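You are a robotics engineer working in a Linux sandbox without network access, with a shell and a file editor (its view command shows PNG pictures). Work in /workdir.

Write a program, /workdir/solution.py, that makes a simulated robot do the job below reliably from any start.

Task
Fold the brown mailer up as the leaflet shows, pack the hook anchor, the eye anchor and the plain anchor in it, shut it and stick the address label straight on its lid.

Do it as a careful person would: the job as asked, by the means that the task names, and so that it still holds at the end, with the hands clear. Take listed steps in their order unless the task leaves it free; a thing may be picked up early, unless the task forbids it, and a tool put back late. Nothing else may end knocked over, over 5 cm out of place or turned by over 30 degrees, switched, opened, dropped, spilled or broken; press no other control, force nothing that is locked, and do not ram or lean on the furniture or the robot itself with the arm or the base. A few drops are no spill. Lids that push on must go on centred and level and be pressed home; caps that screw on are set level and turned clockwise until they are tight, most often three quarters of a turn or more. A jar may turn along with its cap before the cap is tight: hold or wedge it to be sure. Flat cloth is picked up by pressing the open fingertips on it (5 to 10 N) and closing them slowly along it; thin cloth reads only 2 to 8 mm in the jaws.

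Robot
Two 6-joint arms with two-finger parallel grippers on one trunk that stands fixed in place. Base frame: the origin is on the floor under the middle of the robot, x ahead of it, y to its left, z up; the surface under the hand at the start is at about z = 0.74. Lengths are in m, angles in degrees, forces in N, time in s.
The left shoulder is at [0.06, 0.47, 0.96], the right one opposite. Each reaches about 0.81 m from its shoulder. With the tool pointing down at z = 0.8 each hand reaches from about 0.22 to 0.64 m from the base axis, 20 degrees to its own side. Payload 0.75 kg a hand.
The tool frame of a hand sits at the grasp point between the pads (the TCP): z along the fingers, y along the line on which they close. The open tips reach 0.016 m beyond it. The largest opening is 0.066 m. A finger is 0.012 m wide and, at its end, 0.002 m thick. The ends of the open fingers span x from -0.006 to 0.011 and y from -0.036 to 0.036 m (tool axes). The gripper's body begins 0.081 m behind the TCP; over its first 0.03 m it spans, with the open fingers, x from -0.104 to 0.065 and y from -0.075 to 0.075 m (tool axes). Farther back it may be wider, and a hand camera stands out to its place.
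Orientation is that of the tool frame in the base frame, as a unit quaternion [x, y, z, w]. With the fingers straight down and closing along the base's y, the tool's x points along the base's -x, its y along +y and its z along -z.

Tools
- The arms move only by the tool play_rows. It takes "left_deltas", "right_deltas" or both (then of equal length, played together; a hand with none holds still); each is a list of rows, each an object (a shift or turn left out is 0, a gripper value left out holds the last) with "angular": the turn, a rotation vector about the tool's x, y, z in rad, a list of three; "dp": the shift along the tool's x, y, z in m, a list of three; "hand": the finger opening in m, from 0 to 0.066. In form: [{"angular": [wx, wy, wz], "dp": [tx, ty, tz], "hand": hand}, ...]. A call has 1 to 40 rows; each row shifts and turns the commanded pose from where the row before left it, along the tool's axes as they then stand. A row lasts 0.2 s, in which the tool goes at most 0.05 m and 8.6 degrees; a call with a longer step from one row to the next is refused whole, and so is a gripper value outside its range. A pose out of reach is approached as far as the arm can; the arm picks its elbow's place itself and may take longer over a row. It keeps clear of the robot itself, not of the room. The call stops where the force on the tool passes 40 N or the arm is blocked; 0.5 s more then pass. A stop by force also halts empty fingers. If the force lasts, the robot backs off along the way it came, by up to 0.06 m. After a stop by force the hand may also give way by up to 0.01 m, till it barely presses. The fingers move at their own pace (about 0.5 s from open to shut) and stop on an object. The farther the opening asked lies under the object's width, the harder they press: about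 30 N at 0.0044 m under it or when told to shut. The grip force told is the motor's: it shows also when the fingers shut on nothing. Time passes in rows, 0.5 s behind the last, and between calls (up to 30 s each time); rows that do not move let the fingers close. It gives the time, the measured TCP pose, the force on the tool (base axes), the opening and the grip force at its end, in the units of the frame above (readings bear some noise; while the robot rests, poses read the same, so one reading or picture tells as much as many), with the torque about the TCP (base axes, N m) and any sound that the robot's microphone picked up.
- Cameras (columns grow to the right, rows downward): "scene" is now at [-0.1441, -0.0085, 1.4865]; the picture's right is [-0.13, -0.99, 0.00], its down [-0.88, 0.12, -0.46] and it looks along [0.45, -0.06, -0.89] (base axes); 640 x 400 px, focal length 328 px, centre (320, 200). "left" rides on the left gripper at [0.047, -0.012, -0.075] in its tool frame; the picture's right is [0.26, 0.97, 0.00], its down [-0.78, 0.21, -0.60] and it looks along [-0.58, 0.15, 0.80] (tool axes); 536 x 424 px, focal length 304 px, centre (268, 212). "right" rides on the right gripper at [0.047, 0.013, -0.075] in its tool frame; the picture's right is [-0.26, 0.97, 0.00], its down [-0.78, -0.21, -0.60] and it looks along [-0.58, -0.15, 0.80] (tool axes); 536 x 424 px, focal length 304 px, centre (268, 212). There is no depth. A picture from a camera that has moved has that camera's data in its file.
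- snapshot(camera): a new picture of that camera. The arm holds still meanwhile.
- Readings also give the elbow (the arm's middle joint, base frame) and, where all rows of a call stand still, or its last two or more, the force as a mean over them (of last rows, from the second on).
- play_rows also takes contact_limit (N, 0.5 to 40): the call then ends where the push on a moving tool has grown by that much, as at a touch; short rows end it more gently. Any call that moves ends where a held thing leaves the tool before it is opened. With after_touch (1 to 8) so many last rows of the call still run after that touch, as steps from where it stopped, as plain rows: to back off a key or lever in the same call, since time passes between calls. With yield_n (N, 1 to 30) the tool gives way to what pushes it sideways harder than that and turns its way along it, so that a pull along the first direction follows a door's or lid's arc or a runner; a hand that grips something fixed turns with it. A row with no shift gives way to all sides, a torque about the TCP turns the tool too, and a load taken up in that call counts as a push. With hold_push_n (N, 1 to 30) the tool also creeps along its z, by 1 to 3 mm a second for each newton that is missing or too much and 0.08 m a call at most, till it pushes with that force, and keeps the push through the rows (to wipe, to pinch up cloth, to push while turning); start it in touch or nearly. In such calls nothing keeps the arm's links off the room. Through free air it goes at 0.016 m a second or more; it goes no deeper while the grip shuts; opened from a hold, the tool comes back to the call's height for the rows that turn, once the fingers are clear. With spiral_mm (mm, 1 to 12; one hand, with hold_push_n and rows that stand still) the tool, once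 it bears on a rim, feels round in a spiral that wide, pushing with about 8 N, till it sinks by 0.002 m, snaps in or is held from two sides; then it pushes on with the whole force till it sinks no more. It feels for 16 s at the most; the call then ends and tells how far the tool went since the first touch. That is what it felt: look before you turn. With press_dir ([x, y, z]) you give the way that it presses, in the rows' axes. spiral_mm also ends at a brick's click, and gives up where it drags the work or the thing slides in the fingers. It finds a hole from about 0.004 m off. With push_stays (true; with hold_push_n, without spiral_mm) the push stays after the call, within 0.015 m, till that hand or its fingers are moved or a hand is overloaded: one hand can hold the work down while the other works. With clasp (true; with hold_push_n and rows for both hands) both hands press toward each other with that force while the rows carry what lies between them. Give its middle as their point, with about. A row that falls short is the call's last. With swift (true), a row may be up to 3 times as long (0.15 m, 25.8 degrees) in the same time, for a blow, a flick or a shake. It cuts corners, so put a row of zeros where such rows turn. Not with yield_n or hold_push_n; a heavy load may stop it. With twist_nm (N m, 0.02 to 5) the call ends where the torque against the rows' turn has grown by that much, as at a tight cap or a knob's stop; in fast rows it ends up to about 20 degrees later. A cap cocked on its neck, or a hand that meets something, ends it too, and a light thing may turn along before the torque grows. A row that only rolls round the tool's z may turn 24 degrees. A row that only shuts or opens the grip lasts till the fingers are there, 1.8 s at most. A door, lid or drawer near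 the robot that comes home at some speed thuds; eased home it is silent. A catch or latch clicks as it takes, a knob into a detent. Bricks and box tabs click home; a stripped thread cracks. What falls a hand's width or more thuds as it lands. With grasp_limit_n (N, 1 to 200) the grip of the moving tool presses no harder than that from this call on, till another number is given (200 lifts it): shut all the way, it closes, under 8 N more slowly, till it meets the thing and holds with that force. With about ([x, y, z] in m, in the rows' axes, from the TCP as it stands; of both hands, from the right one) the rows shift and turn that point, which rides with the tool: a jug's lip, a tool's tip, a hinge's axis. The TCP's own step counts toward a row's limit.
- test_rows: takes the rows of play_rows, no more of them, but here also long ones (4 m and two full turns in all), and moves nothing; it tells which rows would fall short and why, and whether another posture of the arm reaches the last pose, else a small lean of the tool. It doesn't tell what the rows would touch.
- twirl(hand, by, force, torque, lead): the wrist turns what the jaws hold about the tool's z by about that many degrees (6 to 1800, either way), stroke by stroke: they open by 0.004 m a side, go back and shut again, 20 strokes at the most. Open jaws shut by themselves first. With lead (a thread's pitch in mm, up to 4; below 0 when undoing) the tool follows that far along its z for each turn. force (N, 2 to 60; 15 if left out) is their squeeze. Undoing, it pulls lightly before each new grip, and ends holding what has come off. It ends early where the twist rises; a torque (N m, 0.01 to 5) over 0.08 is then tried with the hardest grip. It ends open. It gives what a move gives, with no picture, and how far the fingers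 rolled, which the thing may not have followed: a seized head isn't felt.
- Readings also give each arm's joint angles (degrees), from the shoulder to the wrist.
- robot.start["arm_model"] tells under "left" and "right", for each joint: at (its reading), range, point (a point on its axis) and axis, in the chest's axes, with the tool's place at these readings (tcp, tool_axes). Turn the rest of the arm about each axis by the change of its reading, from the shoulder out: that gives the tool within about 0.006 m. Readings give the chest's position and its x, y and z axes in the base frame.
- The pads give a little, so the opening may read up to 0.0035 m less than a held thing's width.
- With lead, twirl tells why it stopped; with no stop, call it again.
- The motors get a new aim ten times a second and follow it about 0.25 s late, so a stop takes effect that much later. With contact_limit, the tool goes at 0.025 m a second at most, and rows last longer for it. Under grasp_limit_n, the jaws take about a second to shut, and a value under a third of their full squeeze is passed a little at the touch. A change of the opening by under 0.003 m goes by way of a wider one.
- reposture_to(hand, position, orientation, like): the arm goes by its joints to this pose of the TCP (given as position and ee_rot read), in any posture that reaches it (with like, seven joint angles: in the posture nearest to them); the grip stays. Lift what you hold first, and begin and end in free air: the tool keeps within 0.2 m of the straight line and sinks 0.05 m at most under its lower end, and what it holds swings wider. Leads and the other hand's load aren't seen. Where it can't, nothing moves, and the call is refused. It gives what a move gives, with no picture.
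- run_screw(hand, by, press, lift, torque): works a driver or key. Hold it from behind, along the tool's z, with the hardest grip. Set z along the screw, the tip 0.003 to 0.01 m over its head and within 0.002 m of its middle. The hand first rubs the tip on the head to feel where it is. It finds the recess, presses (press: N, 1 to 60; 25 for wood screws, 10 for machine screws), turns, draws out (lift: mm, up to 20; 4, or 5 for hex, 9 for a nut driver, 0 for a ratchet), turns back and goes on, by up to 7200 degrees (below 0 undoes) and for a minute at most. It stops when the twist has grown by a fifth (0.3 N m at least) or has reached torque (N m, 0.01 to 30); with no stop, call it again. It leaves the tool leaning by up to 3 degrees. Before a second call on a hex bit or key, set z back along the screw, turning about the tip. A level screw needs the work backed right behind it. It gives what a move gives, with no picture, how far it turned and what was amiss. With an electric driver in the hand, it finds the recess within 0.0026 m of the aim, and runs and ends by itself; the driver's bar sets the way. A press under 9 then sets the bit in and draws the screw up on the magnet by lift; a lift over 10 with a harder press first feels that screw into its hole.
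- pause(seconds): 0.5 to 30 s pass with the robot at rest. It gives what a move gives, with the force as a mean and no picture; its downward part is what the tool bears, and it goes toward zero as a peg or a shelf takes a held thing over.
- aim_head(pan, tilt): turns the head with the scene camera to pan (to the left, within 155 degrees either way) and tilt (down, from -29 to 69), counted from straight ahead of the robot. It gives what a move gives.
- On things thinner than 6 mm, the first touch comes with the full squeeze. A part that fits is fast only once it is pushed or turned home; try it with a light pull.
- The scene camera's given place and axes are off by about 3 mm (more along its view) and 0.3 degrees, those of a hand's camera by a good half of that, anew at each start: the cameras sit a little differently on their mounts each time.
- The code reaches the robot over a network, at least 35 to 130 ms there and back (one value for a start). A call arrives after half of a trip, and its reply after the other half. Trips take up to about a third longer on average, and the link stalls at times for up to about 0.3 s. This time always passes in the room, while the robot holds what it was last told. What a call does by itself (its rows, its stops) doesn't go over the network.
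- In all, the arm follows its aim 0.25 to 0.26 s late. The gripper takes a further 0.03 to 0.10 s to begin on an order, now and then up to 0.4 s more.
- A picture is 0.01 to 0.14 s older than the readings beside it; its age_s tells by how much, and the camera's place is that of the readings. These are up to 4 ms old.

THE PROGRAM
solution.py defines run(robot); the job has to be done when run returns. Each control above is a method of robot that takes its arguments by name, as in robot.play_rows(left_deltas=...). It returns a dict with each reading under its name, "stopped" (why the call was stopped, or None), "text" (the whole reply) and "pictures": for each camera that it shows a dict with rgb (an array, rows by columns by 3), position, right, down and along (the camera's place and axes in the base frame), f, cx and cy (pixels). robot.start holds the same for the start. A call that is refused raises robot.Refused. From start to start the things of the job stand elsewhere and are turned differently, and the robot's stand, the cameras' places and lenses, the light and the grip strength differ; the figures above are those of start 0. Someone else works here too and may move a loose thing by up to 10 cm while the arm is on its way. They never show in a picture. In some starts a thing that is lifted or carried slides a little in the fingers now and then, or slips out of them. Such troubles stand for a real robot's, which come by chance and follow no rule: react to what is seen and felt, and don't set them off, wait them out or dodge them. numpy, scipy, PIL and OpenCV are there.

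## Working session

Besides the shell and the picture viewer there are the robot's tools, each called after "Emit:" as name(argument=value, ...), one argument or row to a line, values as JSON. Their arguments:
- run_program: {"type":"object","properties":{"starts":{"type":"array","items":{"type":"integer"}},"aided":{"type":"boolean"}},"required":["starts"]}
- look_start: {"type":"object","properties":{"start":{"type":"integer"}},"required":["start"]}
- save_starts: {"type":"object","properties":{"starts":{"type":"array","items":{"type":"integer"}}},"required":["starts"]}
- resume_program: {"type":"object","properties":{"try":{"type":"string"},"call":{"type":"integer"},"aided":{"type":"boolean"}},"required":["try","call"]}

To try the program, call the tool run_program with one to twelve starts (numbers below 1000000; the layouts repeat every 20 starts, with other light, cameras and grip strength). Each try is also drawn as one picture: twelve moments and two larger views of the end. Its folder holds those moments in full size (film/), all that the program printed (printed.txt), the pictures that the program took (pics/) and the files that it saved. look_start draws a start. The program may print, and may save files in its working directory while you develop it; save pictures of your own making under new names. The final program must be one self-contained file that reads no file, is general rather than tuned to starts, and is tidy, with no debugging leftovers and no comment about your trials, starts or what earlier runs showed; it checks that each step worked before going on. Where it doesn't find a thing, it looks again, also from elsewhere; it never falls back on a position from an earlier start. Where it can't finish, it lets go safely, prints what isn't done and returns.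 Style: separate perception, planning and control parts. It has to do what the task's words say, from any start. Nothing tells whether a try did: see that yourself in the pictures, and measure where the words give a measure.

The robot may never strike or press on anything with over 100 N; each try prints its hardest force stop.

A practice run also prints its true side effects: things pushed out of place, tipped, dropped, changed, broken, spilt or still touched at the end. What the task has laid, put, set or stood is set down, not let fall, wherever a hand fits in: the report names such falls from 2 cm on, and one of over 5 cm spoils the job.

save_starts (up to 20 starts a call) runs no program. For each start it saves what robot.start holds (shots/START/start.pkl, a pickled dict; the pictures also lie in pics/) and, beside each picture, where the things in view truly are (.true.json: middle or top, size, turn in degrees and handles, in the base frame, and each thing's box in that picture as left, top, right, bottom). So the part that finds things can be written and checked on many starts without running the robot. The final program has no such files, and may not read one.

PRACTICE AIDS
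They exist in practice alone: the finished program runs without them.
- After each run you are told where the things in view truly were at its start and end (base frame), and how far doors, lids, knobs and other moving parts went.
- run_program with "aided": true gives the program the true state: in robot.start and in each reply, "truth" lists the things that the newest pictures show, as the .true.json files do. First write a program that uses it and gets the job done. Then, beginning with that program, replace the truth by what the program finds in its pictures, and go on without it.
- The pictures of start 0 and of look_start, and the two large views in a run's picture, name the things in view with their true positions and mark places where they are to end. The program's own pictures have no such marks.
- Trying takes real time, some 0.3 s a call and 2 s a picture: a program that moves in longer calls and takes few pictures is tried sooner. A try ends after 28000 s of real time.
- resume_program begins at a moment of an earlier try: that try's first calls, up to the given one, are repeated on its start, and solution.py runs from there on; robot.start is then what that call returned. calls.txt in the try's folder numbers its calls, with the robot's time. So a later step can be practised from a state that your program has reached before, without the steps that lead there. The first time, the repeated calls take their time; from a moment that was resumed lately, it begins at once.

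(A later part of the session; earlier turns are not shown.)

```bash
cd /workdir; cat src/e_job.py
```

```text
CAMERAS = {**HAND, SCENE: 'scene'}
GAZES = ((0, 58), (20, 52), (-20, 52), (0, 45))     # the head's pan and tilt


class Eyes:
    """Takes the pictures, and keeps up to date what is known of the things and the arms."""

    def __init__(self, arms):
        self.arms, self.belief = arms, Belief()
        self.tray = self.feeder = self.gaze = None
        self.has_mailer = False
        self.gauged = set()

    def picture(self, side):
        """A new view, and the reading from which its camera's true pose follows."""
        reply = self.arms.robot.snapshot(camera=CAMERAS[side])
        view = View(reply['pictures'][CAMERAS[side]])
        if side != SCENE and side not in self.gauged:
            self.belief.mount[side] = measure_mount(view, side)
            self.gauged.add(side)
        if side != SCENE:
            view.cover_fingers(self.belief.mount[side], self.arms.arm[side].width)
        return view, view.pose if side == SCENE else self.arms.arm[side].q

    def view(self, side):
        """A new view with its camera's true pose."""
        view, reading = self.picture(side)
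        view.pose = self.belief.camera(side, reading)
        return view

    def look(self, side):
        """Finds the mailer about where it is believed to be."""
        view, reading = self.picture(side)
        if not self.belief.see(view, side, reading):
            self.belief.doubt(10, 4)
            if not self.belief.see(view, side, reading):
                raise Failed('the mailer does not look as expected')
        for hand, arm in self.arms.arm.items():
            arm.calibrate(self.belief.offsets(hand))
        self.arms.frame = self.belief.place

    def gazes(self):
        """Turns the head to one gaze after the other."""
        for gaze in GAZES:
            if gaze != self.gaze:
                self.arms.take(self.arms.robot.aim_head(pan=gaze[0], tilt=gaze[1]))
                self.gaze = gaze
            yield gaze

    def survey(self):
        """Finds the mailer, the tray and the feeder anew with the scene camera."""
        mailer, tray, feeder = False, None, None
        for _ in self.gazes():
            view, reading = self.picture(SCENE)
            if self.has_mailer:
                mailer = mailer or self.belief.search(view, self.belief.place, 130, 40)
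            else:
                mailer = mailer or self.belief.search(view, on_table(370, -20), 180, 180)
            view.pose = self.belief.camera(SCENE, reading)
            tray, feeder = tray or find_tray(view), feeder or find_feeder(view)
            self.tray, self.feeder = tray or self.tray, feeder or self.feeder
            if mailer and self.tray and self.feeder:
                self.has_mailer, self.arms.frame = True, self.belief.place
                return
        raise Failed('the mailer, the tray or the label is not to be seen')

    def obstacles(self):
        return [self.tray, Block(self.tray.pose, self.tray.half - 25, 36),
                Block(self.feeder @ planar(31, 0), vec(71, 60), FEEDER_TOP + 2)]

    def anchor(self, anchor):
        """Finds an anchor with the scene camera: in the tray, or else on the table."""
        mailer = Block(self.belief.place, vec(62, 104), 60)
        for _ in self.gazes():
            view = self.view(SCENE)
            for around, reach, shun in ((self.tray.pose @ planar(0, 0, 0, 16), 100, [mailer]),
                                        (on_table(400, -200, 0, 9), 200, [mailer, self.tray])):
                score, pose = find_anchor(view, anchor, around, reach, shun)
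                if score > 0.2:
                    return pose
        raise Failed(f'the {anchor.name} anchor is not to be seen')


def require(condition, complaint):
    if not condition:
        raise Failed(complaint)


class Hands:
    """Plays plans, with a look at the mailer before the fingers come close."""

    def __init__(self, arms, eyes):
        self.arms, self.eyes = arms, eyes
        self.keeping = set()        # hands that grip something which they must not drop
        self.holding = set()        # hands that hold the card down

    def play(self, part, *plans, **options):
        """Plays one part of the plans together."""
        options.setdefault('learn', part in ('hover', 'near'))
        if part == 'work':
            self.eyes.belief.doubt(3, 1.2)
        require(self.arms.play({plan.side: getattr(plan, part) for plan in plans}, **options),
                'a hand was stopped on its way')

    def swing_points(self, side):
        """Places in free air beside the mailer, where a wrist may turn over."""
        x, y, _ = self.eyes.belief.place.p
        return [self.arms.frame.inv(vec(x + dx, y + side * dy, TABLE + height))
                for height in (180, 230) for dy in (240, 300, 190) for dx in (-10, -60, -110, 40)]

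    def prepare(self, plan):
        """Brings an arm into a posture from which it can go straight to a plan's start."""
        arms, side, first = self.arms, plan.side, poses_of(plan)[0]
        if arms.can_go(side, first, wrist=plan.wrist):
            return
        points = self.swing_points(side)
        entry = next((arms.frame @ Pose(p, first.R) for p in points if reachable(
            side, plan.wrist, [arms.frame @ Pose(p, first.R), arms.frame @ first], JOINT_MARGIN - 3)), None)
        require(entry, f'the {HAND[side]} arm cannot reach its work')
        now = arms.goal(side)
        if np.linalg.norm(now.p - points[0]) > 30 and side * (now.p - points[0]) @ V < 30:
            out = next((p for p in points if arms.can_go(side, Pose(p, now.R))), None)
            require(out is not None and arms.move(side, Way(out)), f'the {HAND[side]} arm is stuck')
        arms.turn_over(side, postures(side, entry)[plan.wrist])

    def hover(self, *plans, **options):
        for plan in plans:
            self.prepare(plan)
        self.play('hover', *plans, **options)

    def look(self, *plans):
        for plan in plans:
            self.eyes.look(plan.side)

    def approach(self, *plans):
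        self.hover(*plans)
        self.look(*plans)
        self.play('near', *plans)

    def work(self, *plans):
        self.approach(*plans)
        self.play('work', *plans)

    def angle(self, name):
        """A crease's angle; where it is not known, it is looked at from elsewhere."""
        belief, side = self.eyes.belief, RIGHT if isinstance(name, str) else name[-1]
        for plan in plan_inspections(side):
            if belief.doubts[name] >= SURE and within_reach(plan, belief.place):
                self.arms.frame = belief.place
                self.hover(plan)
                self.look(plan)
        require(belief.doubts[name] < SURE, 'a panel of the mailer is not to be seen')
        return belief.angles[name]

    def holds(self, side, least, most=OPEN):
        return least < self.arms.arm[side].width < most

    def let_go(self):
        """Backs both hands out of the work; one that holds the card down goes last."""
        arms = self.arms
        arms.frame = WORLD
        for side in sorted(set(HAND) - self.keeping, key=lambda side: side in self.holding):
            pose = arms.arm[side].pose
            if pose.p[2] < TABLE + 240:
                arms.move(side, Way(gap=0 if side in self.holding else OPEN, force=0 * Z), Way(),
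                          grasp_limit_n=200)
                for back, up in ((40, 5), (40, 70)):
                    if arms.can_go(side, Pose(backed(pose, back) + up * Z, pose.R)):
                        arms.move(side, Way(backed(pose, back) + up * Z, speed=15))
        self.holding.clear()

    def hold(self, plan, looking=True):
        """Holds the card down until `release`."""
        self.hover(plan)
        if looking:
            self.look(plan)
        self.holding.add(plan.side)
        self.play('near', plan)
        self.play('work', plan)

    def release(self, plan):
        self.play('leave', plan)
        self.holding.remove(plan.side)

    def park(self):
        self.arms.frame = WORLD
        free = [side for side in HAND if side not in self.keeping]
        self.hover(*map(plan_park, free), learn=False)
        for side, arm in self.arms.arm.items():
            if arm.unsure and side in free:
                self.arms.reposture(side, arm.q_goal + arm.offsets)


# ======================================================================================
# The job
# ======================================================================================

class Job:
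    """The steps of the job. Each goes by what it finds, so that it can be begun anew."""

    TRIES = 4

    def __init__(self, robot):
        self.arms = Arms(robot)
        self.eyes = Eyes(self.arms)
        self.hands = Hands(self.arms, self.eyes)
        self.belief = self.eyes.belief
        self.rolled = []            # the sides that are locked
        self.picked = set()         # the anchors that have been lifted
        self.packed = []            # where anchors lie in the mailer, in its frame

    def steps(self):
        return [('gauge the arms', self.gauge),
                *[(f'raise the {WALLS[end]} wall', partial(self.raise_wall, end)) for end in WALLS],
                *[(f'{what} on the {HAND[side]}', partial(step, side)) for side in (RIGHT, LEFT)
                  for what, step in (('fold the ears in', self.fold_ears), ('roll the side', self.roll_side))],
                ('seat the sides', self.seat_sides),
                *[(f'pack the {anchor.name} anchor', partial(self.pack, anchor)) for anchor in ANCHORS],
                ('bend the wings', self.bend_wings), ('bend the flap', self.bend_flap),
                ('square the wings', self.square_wings), ('shut the lid', self.shut_lid),
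                ('stick the label on', self.stick_label), ('smooth the label', self.smooth_label)]

    def attempt(self, name, step):
        """Does a step, beginning anew where it goes wrong; tells whether it is done."""
        for _ in range(self.TRIES):
            try:
                self.hands.park()
                self.eyes.survey()
                step()
                return True
            except (Failed, self.arms.robot.Refused) as trouble:
                print(f'Trying to {name}: {trouble}.')
                self.hands.let_go()
        return False

    def angle(self, name):
        return self.hands.angle(name)

    def expect(self, *creases):
        for crease in creases:
            self.belief.expect(*crease)

    def unsettle(self, *names):
        """These creases are about to be worked on; where they end is open till then."""
        self.expect(*[(name, self.belief.angles[name], UNKNOWN) for name in names])

    def gauge(self):
        for plans in zip(*map(plan_views, HAND)):
            x, y, _ = np.clip(self.belief.place.p, (300, -40, 0), (380, 10, 0))
            self.arms.frame = on_table(x, y)
            self.hands.hover(*plans)
            self.hands.look(*plans)

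    def bring(self, wish, plans):
        """Slides the mailer to where there is room and reach for the plans."""
        for stroke in range(8):
            here, angles, obstacles = self.belief.place, self.belief.angles, self.eyes.obstacles()
            site = choose_site(here, wish, angles, plans, obstacles, 4 + 2 * stroke)
            if site is None:
                return
            route = choose_route(here, site, angles, obstacles)
            if self.angle('front') < 8:
                presses, route = choose_presses(route, obstacles)
            else:
                presses = {side: Pose(vec(-12, side * 135, CARD), astride(side, 0)) for side in HAND}
            require(len(route) > 1, 'the mailer is out of reach')
            self.slide(route[1:], presses)
        raise Failed('the mailer does not come to its place')

    def slide(self, route, presses):
        def plans():
            place = self.belief.place
            path = [planar(*(place.inv @ pose).p[:2], pose.yaw - place.yaw) for pose in route]
            if self.rolled:
                return [plan_carry(self.rolled[0], path)]
            return [plan_drag(side, press, path) for side, press in presses.items()]

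        self.hands.hover(*plans())
        self.hands.look(*plans())
        moves = plans()
        for part in ('near', 'work', 'leave'):
            self.hands.play(part, *moves)
        self.belief.put(route[-1], 8, 4)
        self.hands.park()
        self.eyes.survey()

    def nip(self, plan, crease):
        """Bends a flat edge up far enough for a finger to get under it."""
        for _ in range(3):
            if self.angle(crease) > 7:
                return
            self.hands.approach(plan)
            self.unsettle(crease)
            self.hands.play('work', plan, grasp_limit_n=6)
            held = self.hands.holds(plan.side, 53)
            self.hands.play('leave', plan, grasp_limit_n=200)
            self.expect((crease, 12 if held else 2, 6))
            self.hands.look(plan)
        require(self.angle(crease) > 7, 'the edge did not come up')

    def raise_wall(self, end):
        hands, wall, ear = self.hands, WALLS[end], ('ear', end, RIGHT)
        start = self.angle(wall)
        if start > 75:
            return
        holds = {FRONT: [plan_hold(LEFT, 25, 30, 35, V)],
                 BACK: [plan_hold(LEFT, 5, 20, 20, V), plan_hold(LEFT, -20, 204, 10, V)]}[end]
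        if start < 30:
            grasp, swing = plan_ear_scoop(end), plan_wall(end)
            later = [plan_ear_nip(BACK), plan_ear_scoop(BACK), plan_wall(BACK)] if end == FRONT else []
            self.bring(on_table(340, 15, 5), [*holds, plan_ear_nip(end), grasp, swing, *later])
            if start < 8:
                self.nip(plan_ear_nip(end), ear)
            grasp = plan_ear_scoop(end, self.angle(ear))
        else:
            grasp, swing, holds = plan_ear_pinch(end, start, self.angle(ear)), plan_wall(end, start), holds[-1:]
            self.bring(on_table(340, 15, 5), [*holds, grasp, swing])
        hands.hover(grasp._replace(hover=grasp.hover[:1]))
        hands.hold(holds[0])
        hands.approach(grasp)
        self.unsettle(wall, ear)
        hands.play('work', grasp)
        require(hands.holds(RIGHT, 0.9), 'the ear is not in the fingers')
        hands.play('near', swing, learn=False)
        for hold, next_hold in zip(holds, holds[1:]):
            hands.release(hold)
            hands.hold(next_hold, looking=False)
        hands.play('work', swing)
        self.arms.wait(WALL_WAIT[end])
        hands.play('leave', swing)
        self.expect((wall, 85, 8), (ear, 0, 8), (('ear', end, LEFT), {FRONT: -13, BACK: -1}[end], 4))
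        hands.release(holds[-1])
        hands.look(swing)
        require(self.angle(wall) > 75, 'the wall does not stand')

    def fold_ears(self, side):
        hands, hold, nip = self.hands, plan_side_hold(side), plan_side_nip(side)
        sweeps = {end: plan_ear(end, side) for end in (BACK, FRONT) if self.angle(('ear', end, side)) < 72}
        if not sweeps:
            return
        wish = {RIGHT: on_table(345, 40, 5), LEFT: on_table(355, -90, -5)}[side]
        later = [plan_erect(side), plan_side_scoop(side), plan_side_roll(side)] if not self.rolled else []
        self.bring(wish, [hold, nip, *sweeps.values(), *later])
        self.nip(nip, ('inner', side))
        hands.hold(hold)
        hands.hover(plan_ear_view(side))
        self.eyes.look(side)
        for end, sweep_in in sweeps.items():
            ear = ('ear', end, side)
            hands.hover(sweep_in)
            hands.play('near', sweep_in)
            self.unsettle(ear)
            hands.play('work', sweep_in)
            self.arms.wait(12)
            hands.play('leave', sweep_in)
            self.expect((ear, 88, 10))
            hands.look(sweep_in)
            require(self.angle(ear) > 72, 'an ear sprang back')
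        hands.release(hold)

    def roll_side(self, side):
        hands, hold = self.hands, plan_side_hold(side)
        outer, top, inner = creases = [(name, side) for name in ('outer', 'top', 'inner')]
        nip, scoop = plan_side_nip(side), plan_side_scoop(side)
        erect = [] if self.rolled else [plan_erect(side)]

        def rolling():
            return plan_side_roll(side, *[self.belief.angles[crease] for crease in creases])

        if self.angle(outer) < 84:
            wish = {RIGHT: on_table(345, 40, 5), LEFT: on_table(350, -95, -5)}[side]
            flat = self.angle(outer) < 22
            plans = [nip, scoop, plan_side_roll(side)] if flat else [rolling()]
            self.bring(wish, [hold, *erect, *plans, plan_side_lock(side, 8)])
            if flat:
                self.nip(nip, inner)
            hands.hold(hold)
            for plan in erect:
                hands.hover(plan)
                hands.play('work', plan)
                self.expect(*[(wall, 86, 3) for wall in WALLS.values()])
            if flat:
                hands.approach(scoop)
                self.unsettle(outer)
                hands.play('work', scoop)
                hands.play('leave', scoop)
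                self.expect((outer, 39, 10), (inner, 15, 6))
            hands.hover(plan_side_roll(side))
            self.eyes.look(side)
            require(self.belief.angles[outer] > 22, 'the side did not come up')
            roll = rolling()
            hands.play('near', roll)
            self.expect((outer, 51, 10), (top, 32, 4), (inner, 68, 12))
            self.lock_side(side, roll)
            hands.release(hold)
            self.eyes.look(side)
            require(self.angle(outer) > 84, 'the side did not lock')
        self.expect((outer, 90, 0), (top, 82, 0), (inner, 98, 0), *[(('ear', end, side), 90, 0) for end in WALLS])
        self.rolled.append(side)

    def lock_side(self, side, roll):
        """Rolls a side in, and works its two tabs home by their clicks."""
        arms, hands = self.arms, self.hands
        arms.clicks = 0
        hands.play('work', roll)
        for force in (8, 14, 20) if hands.holds(side, 6, 13) else ():
            lock = plan_side_lock(side, force)
            hands.play('work', lock)
            if arms.clicks >= 2:
                break
            arms.move(side, Way(gap=13, force=0 * Z), *lock.hover)
        if arms.clicks:
            self.expect((('outer', side), 90, 5), (('top', side), 80, 4), (('inner', side), 100, 4))
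        hands.play('leave', plan_side_lock(side, 0) if arms.clicks else roll)

    def lid_tilt(self):
        return self.angle('back') + self.angle('lid') - 90

    def come_to_packing_place(self):
        plans = [*[plan(side, -6) for side in HAND for plan in (plan_wing_bend, plan_wing_squeeze)],
                 *map(plan_seat, HAND), plan_flap(-6), plan_shut(-6), plan_put(ANCHORS[0], -U, LEFT)]
        self.bring(on_table(390, -25), plans)

    def seat_sides(self):
        self.come_to_packing_place()
        plans = [plan_seat(side) for side in HAND]
        self.hands.work(*plans)
        self.hands.play('leave', *plans)
        for side in HAND:
            self.expect((('outer', side), 90, 0), (('top', side), 86, 0), (('inner', side), 94, 0))

    def pack(self, anchor):
        hands = self.hands
        self.come_to_packing_place()
        if anchor in self.picked and self.lies_inside(anchor):
            return
        pick, put = self.pick(anchor)
        source, self.arms.frame = self.arms.frame, self.belief.place
        try:
            hands.play('hover', put, carrying=True)
            hands.look(put)
            for part in ('near', 'work'):
                hands.play(part, put, carrying=True)
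            require(hands.holds(RIGHT, 8, 22), 'the anchor has slipped')
        except Failed:
            if hands.holds(RIGHT, 8, 22):
                self.put_back(pick, put, source)
            raise
        self.packed.append(Block(planar(put.work[0].p[0], 0), vec(12, 100), 30))
        hands.play('leave', put)

    def pick(self, anchor):
        """Lifts an anchor; gives the plans for picking it and for laying it in."""
        arms, eyes, hands = self.arms, self.eyes, self.hands

        def packing(pose):
            height = pose.p[2] - TABLE
            arms.frame = pose @ planar(0, 0, 0, -height)
            plans = choose_packing(anchor, arms.frame, height, self.belief.place, self.belief.angles)
            require(plans, 'the anchor is out of reach')
            return plans

        pose = eyes.anchor(anchor)
        hands.hover(packing(pose)[0])
        score, pose = find_anchor(eyes.view(RIGHT), anchor, pose, 45)
        require(score > 0.4, 'the anchor is not where it was')
        pick, put = packing(pose)
        hands.hover(pick)
        hands.play('near', pick)
        hands.play('work', pick)
        require(hands.holds(RIGHT, 8, 22), 'the anchor is not in the fingers')
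        self.picked.add(anchor)
        hands.play('leave', pick, carrying=True)
        return pick, put

    def put_back(self, pick, put, source):
        here = self.arms.at(RIGHT)
        self.arms.move(RIGHT, Way(backed(here, max(95 - here.p[2], 0)), speed=10), *put.leave[-2:])
        self.arms.frame = source
        for part in ('hover', 'near', 'work', 'leave'):
            self.hands.play(part, plan_put_back(pick))

    def lies_inside(self, anchor):
        """Looks whether an anchor lies in the mailer."""
        peek = plan_peek()
        self.hands.hover(peek)
        self.hands.look(peek)
        place = self.belief.place
        others = [Block(place @ other.pose, *other[1:]) for other in self.packed]
        score, pose = find_anchor(self.eyes.view(RIGHT), anchor, place @ planar(0, 0, 0, 11), 70, others)
        self.hands.play('leave', peek)
        return score > 0.35 and (np.abs(place.inv(pose.p)[:2]) < (WALL_U, WING_V)).all()

    def bend_wings(self):
        self.come_to_packing_place()
        self.work_wings(plan_wing_bend, 40, 58)

    def square_wings(self):
        self.work_wings(plan_wing_squeeze, 88, 99)

    def work_wings(self, planner, least, expected):
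        """Works on those wings, both at once, that are not yet bent as far as `least`."""
        hands, wings = self.hands, [('wing', side) for side in HAND]
        sides = [side for side in HAND if self.angle(('wing', side)) < least]
        if not sides:
            return
        plans = [planner(side, self.lid_tilt()) for side in sides]
        hands.hover(*plans)
        hands.look(*plans)
        plans = [planner(side, self.lid_tilt()) for side in sides]
        hands.play('near', *plans)
        self.unsettle(*[('wing', side) for side in sides])
        hands.play('work', *plans)
        hands.play('leave', *plans)
        self.expect(*[(('wing', side), expected, 10) for side in sides], ('lid', self.angle('lid'), 3))
        hands.look(*plans)
        require(min(map(self.angle, wings)) > least, 'a wing sprang back')

    def bend_flap(self):
        if self.angle('flap') > 40:
            return
        self.hands.hover(plan_flap(self.lid_tilt()))
        self.eyes.look(RIGHT)
        plan = plan_flap(self.lid_tilt())
        self.hands.play('near', plan)
        self.unsettle('flap')
        self.hands.play('work', plan)
        self.hands.play('leave', plan)
        self.expect(('flap', 60, 10), ('lid', self.angle('lid'), 3))
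        self.hands.look(plan)
        require(self.angle('flap') > 40, 'the flap sprang back')

    def shut_lid(self):
        if self.lid_tilt() < 84:
            self.hands.hover(plan_shut(self.lid_tilt()))
            self.eyes.look(RIGHT)
            plan = plan_shut(self.lid_tilt())
            self.hands.play('near', plan)
            self.unsettle('lid')
            self.hands.play('work', plan)
            self.arms.wait(10)
            self.hands.play('leave', plan)
            self.expect(('back', 90, 2), ('lid', 90, 5), ('flap', 90, 0), *[(('wing', side), 90, 0) for side in HAND])
            self.hands.look(plan)
            require(self.lid_tilt() > 84, 'the lid sprang back')
        self.expect(('back', 90, 0), ('lid', 90, 0), ('front', 90, 0))

    def peel_label(self):
        arms, eyes, hands, peel = self.arms, self.eyes, self.hands, plan_peel()
        arms.frame = eyes.feeder
        hands.hover(peel)
        place = find_feeder(eyes.view(LEFT), eyes.feeder, 30, 18)
        require(place, 'the label is not where it was')
        arms.frame = place
        for part in ('near', 'work', 'leave'):
            hands.play(part, peel)

    def stick_label(self):
        arms, eyes, hands = self.arms, self.eyes, self.hands
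        (show, watch), tack = plan_show(), plan_tack()
        if LEFT not in hands.keeping:
            self.peel_label()
            hands.keeping.add(LEFT)
        arms.frame = self.belief.place
        hands.hover(watch)
        hands.look(watch)
        hands.play('hover', show, carrying=True)
        hanging = Pose(arms.arm[LEFT].pose.p, arms.frame.R @ turn(V, LABEL_DIP)) @ planar(LABEL_AHEAD, 0)
        found = find_label(eyes.view(RIGHT), [hanging], 20, 24)
        hands.keeping.clear()
        require(found, 'the label is not in the fingers')
        lay = plan_lay(hanging.inv @ found)
        for part in ('hover', 'near', 'work'):
            hands.play(part, lay, carrying=True)
        hands.hover(tack)
        hands.play('near', tack)
        hands.play('work', tack)
        hands.play('leave', lay)
        hands.play('leave', tack)

    def smooth_label(self):
        plan = plan_smooth()
        self.hands.work(plan)
        self.hands.play('leave', plan)


def run(robot):
    job = Job(robot)
    steps_left = job.steps()
    while steps_left and job.attempt(*steps_left[0]):
        steps_left.pop(0)
    if steps_left:
        print('Not done:', '; '.join(name for name, _ in steps_left))
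    job.hands.park()
```

```bash
cd /workdir; cat src/c_plan.py | head -330
```

```text
# ======================================================================================
# Planning: the hands' manoeuvres
# ======================================================================================

# A way point of the fingertips' midpoint; what is left out stays as it was. Speed is in
# mm a row, and force is what the tips are to exert there.
Way = namedtuple('Way', 'p R gap speed force', defaults=(None,) * 5)

# A manoeuvre of one hand, with the sign of its wrist's bend: the ways to where it looks,
# from there close to the work, of the work itself and away from it.
Plan = namedtuple('Plan', 'side wrist hover near work leave', defaults=((),) * 3)

OPEN = 66.0
LET_UP = Way(force=0 * Z)


def still(rows):
    return [Way()] * rows


def backed(pose, distance):
    """Where the fingertips are when drawn back along the fingers."""
    return pose.p - distance * pose.R[:, 2]


def outward(side, tilt, roll, azimuth=0):
    """A hand that leans out to its own side, or by the azimuth toward the robot."""
    away = cos(azimuth) * side * V - sin(azimuth) * U
    return turn(np.cross(Z, away), tilt) @ turn(Z, side * roll) @ tool(Z, side * U)


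def astride(side, tilt, pitch=0):
    """A hand that closes across a side wall, with its housing away from the lid."""
    return turn(V, pitch) @ tool(lean(side * V, tilt), -V)


def plan_park(side):
    """Out of the scene camera's view, in the base frame."""
    return Plan(side, 1, [Way(vec(330, side * 420, 1000), tool(Z, V), OPEN, force=0 * Z)])


def plan_views(side):
    """Looks at the flat blank from three ways, by which the arm's joints are gauged."""
    views = (((-10, 130, 110), (0, 0.25, 1), V), ((10, 120, 70), (0.25, 0.7, 1), side * U),
             ((45, 130, 85), (0, 0.5, 1), V))
    flip = vec(1, side, 1)
    return [Plan(side, 1, [Way(flip * p, tool(flip * back, closing), OPEN)]) for p, back, closing in views]


def plan_inspections(side):
    """Looks at one side of the mailer from several ways."""
    return [Plan(side, 1, [Way(vec(u, side * v, z), outward(side, tilt, 0), OPEN)])
            for u, v, z, tilt in ((0, 175, 140, 20), (20, 200, 220, 30), (-30, 210, 130, 5))]


def plan_hold(side, u, v, tilt, closing=-V):
    """Holds the card down with the shut fingertips."""
    R = tool(lean(side * V, tilt), closing)
    return Plan(side, 1, [Way(vec(u, v, 95), R, OPEN)], [Way(vec(u, v, 70), gap=0), Way(vec(u, v, 20))],
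                [Way(vec(u, v, 5), speed=5), Way(force=-18 * Z)],
                [LET_UP, Way(vec(u, v, 70), speed=20), Way(vec(u, v, 95), gap=OPEN)])


def plan_side_hold(side):
    """The other hand holds the base down while a side is worked on."""
    return {RIGHT: plan_hold(LEFT, -13, 42, 25), LEFT: plan_hold(RIGHT, -13, -35, 20)}[side]


def plan_nip(side, u, edge, angle, closing, tilt):
    """Bends up a flat edge: one fingertip stands on the card, the other presses on its rim."""
    out, heel, start = side * V, vec(u, side * (edge - 61), CARD), -2.6

    def way(bend, span, height=0, **more):
        R = turn(np.cross(out, Z), bend)
        return Way(heel + R @ out * span / 2 + height * Z, R @ tool(lean(-U, tilt), closing), **more)

    return Plan(
        side, 1, [way(start, OPEN, 70, gap=OPEN), way(start, OPEN, 18)], [way(start, OPEN, 8)],
        [way(start, OPEN, 1, speed=3), Way(force=-15 * Z), way(start, 61, gap=52), *still(3),
         *[way(bend, 60.5) for bend in steps(start, angle, 3)], *still(20)],
        [Way(gap=OPEN), Way(), LET_UP, way(angle, 70, 22, speed=8), way(angle / 2, 62, 75)])


def plan_ear_nip(end):
    return plan_nip(RIGHT, 80 * end, 148, 28, V, 10 if end == BACK else 0)


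def plan_side_nip(side):
    return plan_nip(side, -6, INNER_END, 38, -V, 10)


# A wall's angle, its ear's, and the slant of the hand on the ear, while the wall is raised.
WALL_STATIONS = {
    FRONT: [(15, 45, 15), (30, 44, 25), (50, 32, 35), (70, 20, 45), (90, -4, 55), (110, -20, 55),
            (130, -28, 55), (156, -28, 55)],
    BACK: [(20, 42, 35), (35, 30, 35), (50, 18, 35), (70, 5, 35), (90, 0, 35), (110, -5, 35),
           (130, -15, 35), (145, -23, 35), (161, -33, 35)]}


EAR_GRIPS = {FRONT: (-80, 23), BACK: (80, 23)}     # u, and the way from the ear's crease
WALL_PUSH = {FRONT: 0, BACK: 5}
WALL_WAIT = {FRONT: 6, BACK: 20}


def ear_grip(end, wall, ear, slant):
    place, (u, radius) = folded(('ear', end, RIGHT), {WALLS[end]: wall, ('ear', end, RIGHT): ear}), EAR_GRIPS[end]
    return place @ Pose(vec(u, -EAR_V - radius, CARD / 2), tool(end * sin(slant) * U - cos(slant) * V, Z))


def plan_ear_scoop(end, bend=12):
    """Slips a finger under a wall's bent-up right ear, lifts the ear and pinches it."""
    first, gap, low = WALL_STATIONS[end][0], 36, 26 * sin(min(bend, 15))
    R, (u, depth) = ear_grip(end, first[0] + (5 if end == BACK else 0), 45, first[2]).R, EAR_GRIPS[end]

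    def way(angle, radius, height=0, **more):
        finger = turn(-U, angle) @ vec(0, -radius, height) + vec(u, -EAR_V, CARD / 2)
        return Way(finger + R[:, 1] * gap / 2, R, **more)

    return Plan(
        RIGHT, -end, [way(0, 65, 90, gap=gap), way(0, 65, 16)], [way(0, 65, low + 2)],
        [way(0, 62, low, speed=3), way(0, 48, low, speed=3),
         *[way(angle, radius, -1.5, speed=6) for angle, radius in ((15, 45), (30, 38), (45, depth + 1))],
         Way(ear_grip(end, 0, 48, 0).p, gap=4, speed=4), Way(*ear_grip(end, *first), 0, 4), *still(2)])


def plan_ear_pinch(end, wall, ear):
    """Pinches the right ear of a wall that is already part of the way up."""
    grip = ear_grip(end, wall, ear, np.interp(wall, (45, 70), (70, 45)))
    return Plan(RIGHT, -end, [Way(backed(grip, 60) + 30 * Z, grip.R, OPEN), Way(backed(grip, 55))],
                [Way(backed(grip, 35), gap=36)], [Way(grip.p, speed=8), Way(gap=0), *still(2)])


def plan_wall(end, start=15):
    """Swings a wall by its pinched ear so far over that it springs back to upright."""
    slant = WALL_STATIONS[end][-1][2]
    push = WALL_PUSH[end] * turn(V, -end * 150) @ Z
    ways = [Way(*ear_grip(end, *station), speed=4, force=push * (station[0] > 120))
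            for station in WALL_STATIONS[end] if station[0] > min(start + 10, 80)]
    back = [Way(*ear_grip(end, wall, ear, slant), speed=6) for wall, ear in ((130, -20), (110, -10), (90, 0))]
    return Plan(RIGHT, -end, [ways[0]._replace(gap=0)], ways[:2], ways[2:],
                [LET_UP, Way(gap=14), Way(), *back, Way(gap=30), Way(), Way(backed(back[-1], 50), speed=10)])


def plan_ear(end, side):
    """Sweeps an ear into the box with the shut fingers, far enough for it to stay across."""
    angles = (-15, 30, 60, 90, 125, 150)
    table = {FRONT: ((5, 0, -5, -10, -10, -10), (40, 40, 40, 38, 35, 35), (24, 13, 6, 5, 6, 6)),
             BACK: ((0, 0, 10, 10, 20, 25), (45, 45, 45, 45, 50, 50), (22, 11, 7, 5, 3, 4))}[end]

    def way(angle, speed):
        azimuth, tilt, behind = (np.interp(angle, angles, row) for row in table)
        swung = turn(Z, side * end * angle) @ vec(end * behind, side * 44, 16)
        return Way(vec(end * WALL_U, side * EAR_V, 0) + swung, outward(side, tilt, -60, azimuth),
                   speed=speed)

    start, out = way(-18, 9), side * V
    back = [way(angle, 15) for angle in (125, 100, 75, 60)]
    return Plan(
        side, -1, [Way(start.p + 30 * out + 80 * Z, start.R, 0), Way(start.p + 30 * out + 25 * Z)],
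        [Way(start.p + 12 * out + 8 * Z), Way(start.p)],
        [way(angle, 9) for angle in (0, 15, 30, 45, 60, 75, 90, 108, 125, 138, 150)],
        back + [Way(back[-1].p + 35 * out + 40 * Z), *plan_ear_view(side).hover])


def plan_ear_view(side):
    return Plan(side, -1, [Way(vec(0, side * 190, 90), outward(side, 43, -60), OPEN)])


def plan_erect(side):
    """Pushes both walls upright from behind, so that their ears sink below the side's top."""
    def way(u, v, z, speed=None):
        return Way(vec(u, side * v, z), speed=speed)

    return Plan(
        side, -1, [Way(vec(-85, side * 170, 110), outward(side, 45, -60), 0)], [],
        [way(-88, 125, 65), way(-85, 86, 40, 15), way(-62, 86, 40, 4), Way(), way(-78, 90, 42, 8),
         way(-80, 165, 90), way(0, 195, 125), way(135, 175, 115), way(125, 118, 110),
         way(56, 118, 112, 8), Way(), way(90, 125, 112, 8), way(90, 190, 120)])


GRIP_U = -8             # where along a side wall it is handled


def finger_way(side, v, z, R, gap, speed=None, inner=False):
    """The way that puts the outer, or the inner, fingertip at a place across a side."""
    return Way(vec(GRIP_U, side * v, z) + (-1 if inner else 1) * side * R[:, 1] * gap / 2, R, gap, speed)


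def plan_side_scoop(side):
    """Slips a finger under a side's bent-up end and stands the whole side up."""
    R = astride(side, 33)

    def way(angle, radius, speed):
        return finger_way(side, SIDE_V + radius * cos(angle) + 1.5 * sin(angle),
                          1.5 + radius * sin(angle) - 1.5 * cos(angle), R, OPEN, speed)

    return Plan(
        side, -1, [finger_way(side, 230, z, R, OPEN) for z in (70, 25)],
        [finger_way(side, 228, 4, R, OPEN, 10)],
        [finger_way(side, 208, 4, R, OPEN, 4), way(8, 108, 6), way(15, 108, 6),
         *[way(angle, 106, 10) for angle in (25, 35, 45, 55, 65, 75, 83, 90)], *still(20)],
        [way(75, 106, 15), way(60, 106, 15), way(45, 106, 15), way(42, 135, 15)])


def plan_side_roll(side, outer=39, top=0, inner=15):
    """Rolls a side, which stands at these angles, over the ears and down inside."""
    def way(v, z, tilt, gap, speed=6):
        R = outward(side, tilt, np.interp(v, (110, 190), (-90, -70)))
        return finger_way(side, v, z, R, gap, speed, inner=True)

    def behind(angle):
        """A finger behind the inner panel, or behind the outer one if the side is curled."""
        places = fold({('outer', side): angle, ('top', side): top, ('inner', side): inner})
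        if top + inner > 60:
            _, v, z = places['outer', side](vec(0, side * (SIDE_V + 44), -1))
            return finger_way(side, side * v, z, outward(side, 40, -72), OPEN, 8)
        _, v, z = places['inner', side](vec(0, side * (INNER_V + 38), -4))
        return way(side * v, z, 25, 52, 10)

    # The inner fingertip's place, the hand's tilt and the gap, by how far the side is curled.
    curling = {20: (83, 98, 25, 52), 45: (68, 88, 25, 52), 60: (58, 76, 25, 54), 90: (50, 62, 25, 57),
               110: (51, 45, 21, 54), 135: (55, 28, 16, 50), 145: (62, 19, 12, 43), 160: (76, 22, 8, 28),
               175: (89, 30, 5, 12)}
    start = behind(outer - 12)
    return Plan(
        side, 1, [way(190, 140, 15, OPEN, 20), way(200, 110, 20, OPEN, 20)],
        [start._replace(p=start.p + 40 * Z + 28 * side * V, speed=20), start],
        [*map(behind, steps(outer - 12, 90, 12)),
         *[way(*station) for curl, station in curling.items() if curl > min(top + inner, 80)],
         Way(vec(GRIP_U, side * 95, 30), astride(side, 5), 0), *still(2)],
        [way(76, 35, 8, 34)._replace(force=0 * Z), way(48, 50, 21, OPEN, 10), way(45, 95, 25, OPEN, 10),
         *plan_inspections(side)[0].hover])


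def plan_side_lock(side, force):
    """Pinches a rolled side and rocks the hand, which wipes the tabs down into their slots."""
    return Plan(
        side, 1, [Way(vec(GRIP_U, side * 95, 33), astride(side, 6), 13, 6)], [],
        [Way(gap=0), *still(3), Way(force=-force * Z), Way(R=astride(side, 0)), Way(R=astride(side, -7)),
         Way()],
        [Way(gap=14, force=0 * Z), Way(R=astride(side, 0), gap=26),
         Way(vec(GRIP_U, side * 95, 90), speed=15), *plan_inspections(side)[0].hover])


def plan_seat(side):
    """Presses a rolled side wall down on its top."""
    return Plan(side, 1, [Way(vec(GRIP_U, side * 95, 90), astride(side, 8), OPEN)],
                [Way(vec(GRIP_U, side * 92, 70), astride(side, 5), 3), Way()],
                [Way(vec(GRIP_U, side * 91, 61), speed=4), Way(force=-26 * Z), Way()],
                [LET_UP, Way(vec(GRIP_U, side * 95, 110))])


def plan_carry(side, path):
    """Pinches a rolled side wall and slides the mailer through poses in its own frame."""
    grip = Pose(vec(GRIP_U, side * 95, 34), astride(side, 0))
    return Plan(side, 1, [Way(grip.p + 56 * Z, grip.R, OPEN)],
                [Way(grip.p + 36 * Z, gap=26), Way(grip.p, speed=15)],
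                [Way(gap=0), *still(2), *[Way(*pose @ grip, speed=12) for pose in path], Way()],
                [Way(gap=26), Way(), Way(path[-1](grip.p + 56 * Z), speed=15)])


def plan_drag(side, press, path):
    """Presses on the card at a pose and slides the mailer through poses in its own frame."""
    points = [pose(press.p) for pose in [WORLD, *path]]
    ways = [Way(b, speed=8, force=-7 * Z + 3.5 * at_most(b - a, 1)) for a, b in zip(points, points[1:])]
    return Plan(side, 1, [Way(press.p + 90 * Z, press.R, OPEN)],
                [Way(press.p + 60 * Z, gap=0), Way(press.p + 12 * Z)],
                [Way(press.p, speed=4), Way(force=-7 * Z), *ways, Way(), Way(force=-7 * Z)],
                [LET_UP, Way(points[-1] + 90 * Z, speed=20)])


def plan_pick(R, height):
    """Grips an anchor, in its own frame, whose axis lies at this height."""
    grip, back = vec(0, 0, max(height - 6, 3.5)), -R[:, 2]
    return Plan(RIGHT, 1, [Way(vec(25, 0, 100) + 30 * R[:, 0], R, OPEN)],
                [Way(grip + 35 * back, gap=36), Way(grip + 14 * back, speed=10)],
                [Way(grip, speed=4), Way(gap=0), *still(2)],
                [Way(grip + 20 * Z, speed=8), Way(grip + 80 * Z)])


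# Where each anchor's middle is laid (toward the lid, and toward its head), and how far the
# hand leans from the lid for it.
BERTHS = {'hook': (29, 8, 26), 'eye': (-12, 8, 2), 'plain': (8, -25, 15)}


def plan_put(anchor, closing, head):
    """Lays an anchor in the box, with its head toward the side `head`."""
    u, v, tilt = BERTHS[anchor.name]
    R, p = tool(lean(-U, tilt), closing), vec(u, head * (v + GRIP - anchor.length / 2), 7)
    back = -R[:, 2]
    return Plan(RIGHT, 1, [Way(vec(-25, -260, 90), R), Way(vec(-25, -170, 90)), Way(p + 85 * back),
                           Way(p + 30 * back, speed=15)],
                [Way(p + 10 * back, speed=8)], [Way(p, speed=3), Way()],
                [Way(gap=24), Way(), Way(p + 40 * back, speed=10), Way(p + 95 * back),
                 Way(vec(-25, -170, 100)), Way(vec(-25, -260, 110))])


def plan_put_back(pick):
    """Sets an anchor down again where it was picked."""
    grip, R = pick.work[0].p, pick.hover[0].R
    return Plan(RIGHT, 1, [Way(grip + 80 * Z, R)], [Way(grip + 20 * Z)], [Way(grip, speed=4), Way()],
                [Way(gap=36), Way(), Way(grip - 60 * R[:, 2], speed=10)])


def plan_peek():
    """Looks down into the open mailer."""
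    return Plan(RIGHT, 1, [Way(vec(-25, -170, 150), tool(lean(-U, 10), -V), OPEN), Way(vec(-10, -12, 150))],
                leave=[Way(vec(-25, -200, 150))])


def lid_angles(tilt, wings=0, flap=0):
    """Crease angles with the lid tilted from upright toward shut."""
    back = np.interp(tilt, (-30, -6, 5), (60, 84, 90))
    return {'back': back, 'lid': tilt + 90 - back, 'flap': flap,
            ('wing', LEFT): wings, ('wing', RIGHT): wings}


def plan_wing_bend(side, tilt):
    """Pinches a wing of the lid and bends it in; the two hands take turns at going far."""
    def grip(angle):
        return folded(('wing', side), lid_angles(tilt, angle)) @ Pose(
            vec(LID_U + 72, side * (WING_V + 28), CARD / 2), tool(cos(25) * U + sin(25) * side * V, -side * Z))

    angles = {LEFT: (20, 45, 50, 50, 50, 50, 85, 116, 116, 85, 58),
              RIGHT: (20, 50, 85, 116, 116, 85, 58, 58, 58, 58, 58)}[side]
    start = grip(0)
    return Plan(side, 1, [Way(backed(start, 60) + 20 * side * V, start.R, OPEN)],
                [Way(backed(start, 40), gap=40), Way(start.p, speed=15)],
```

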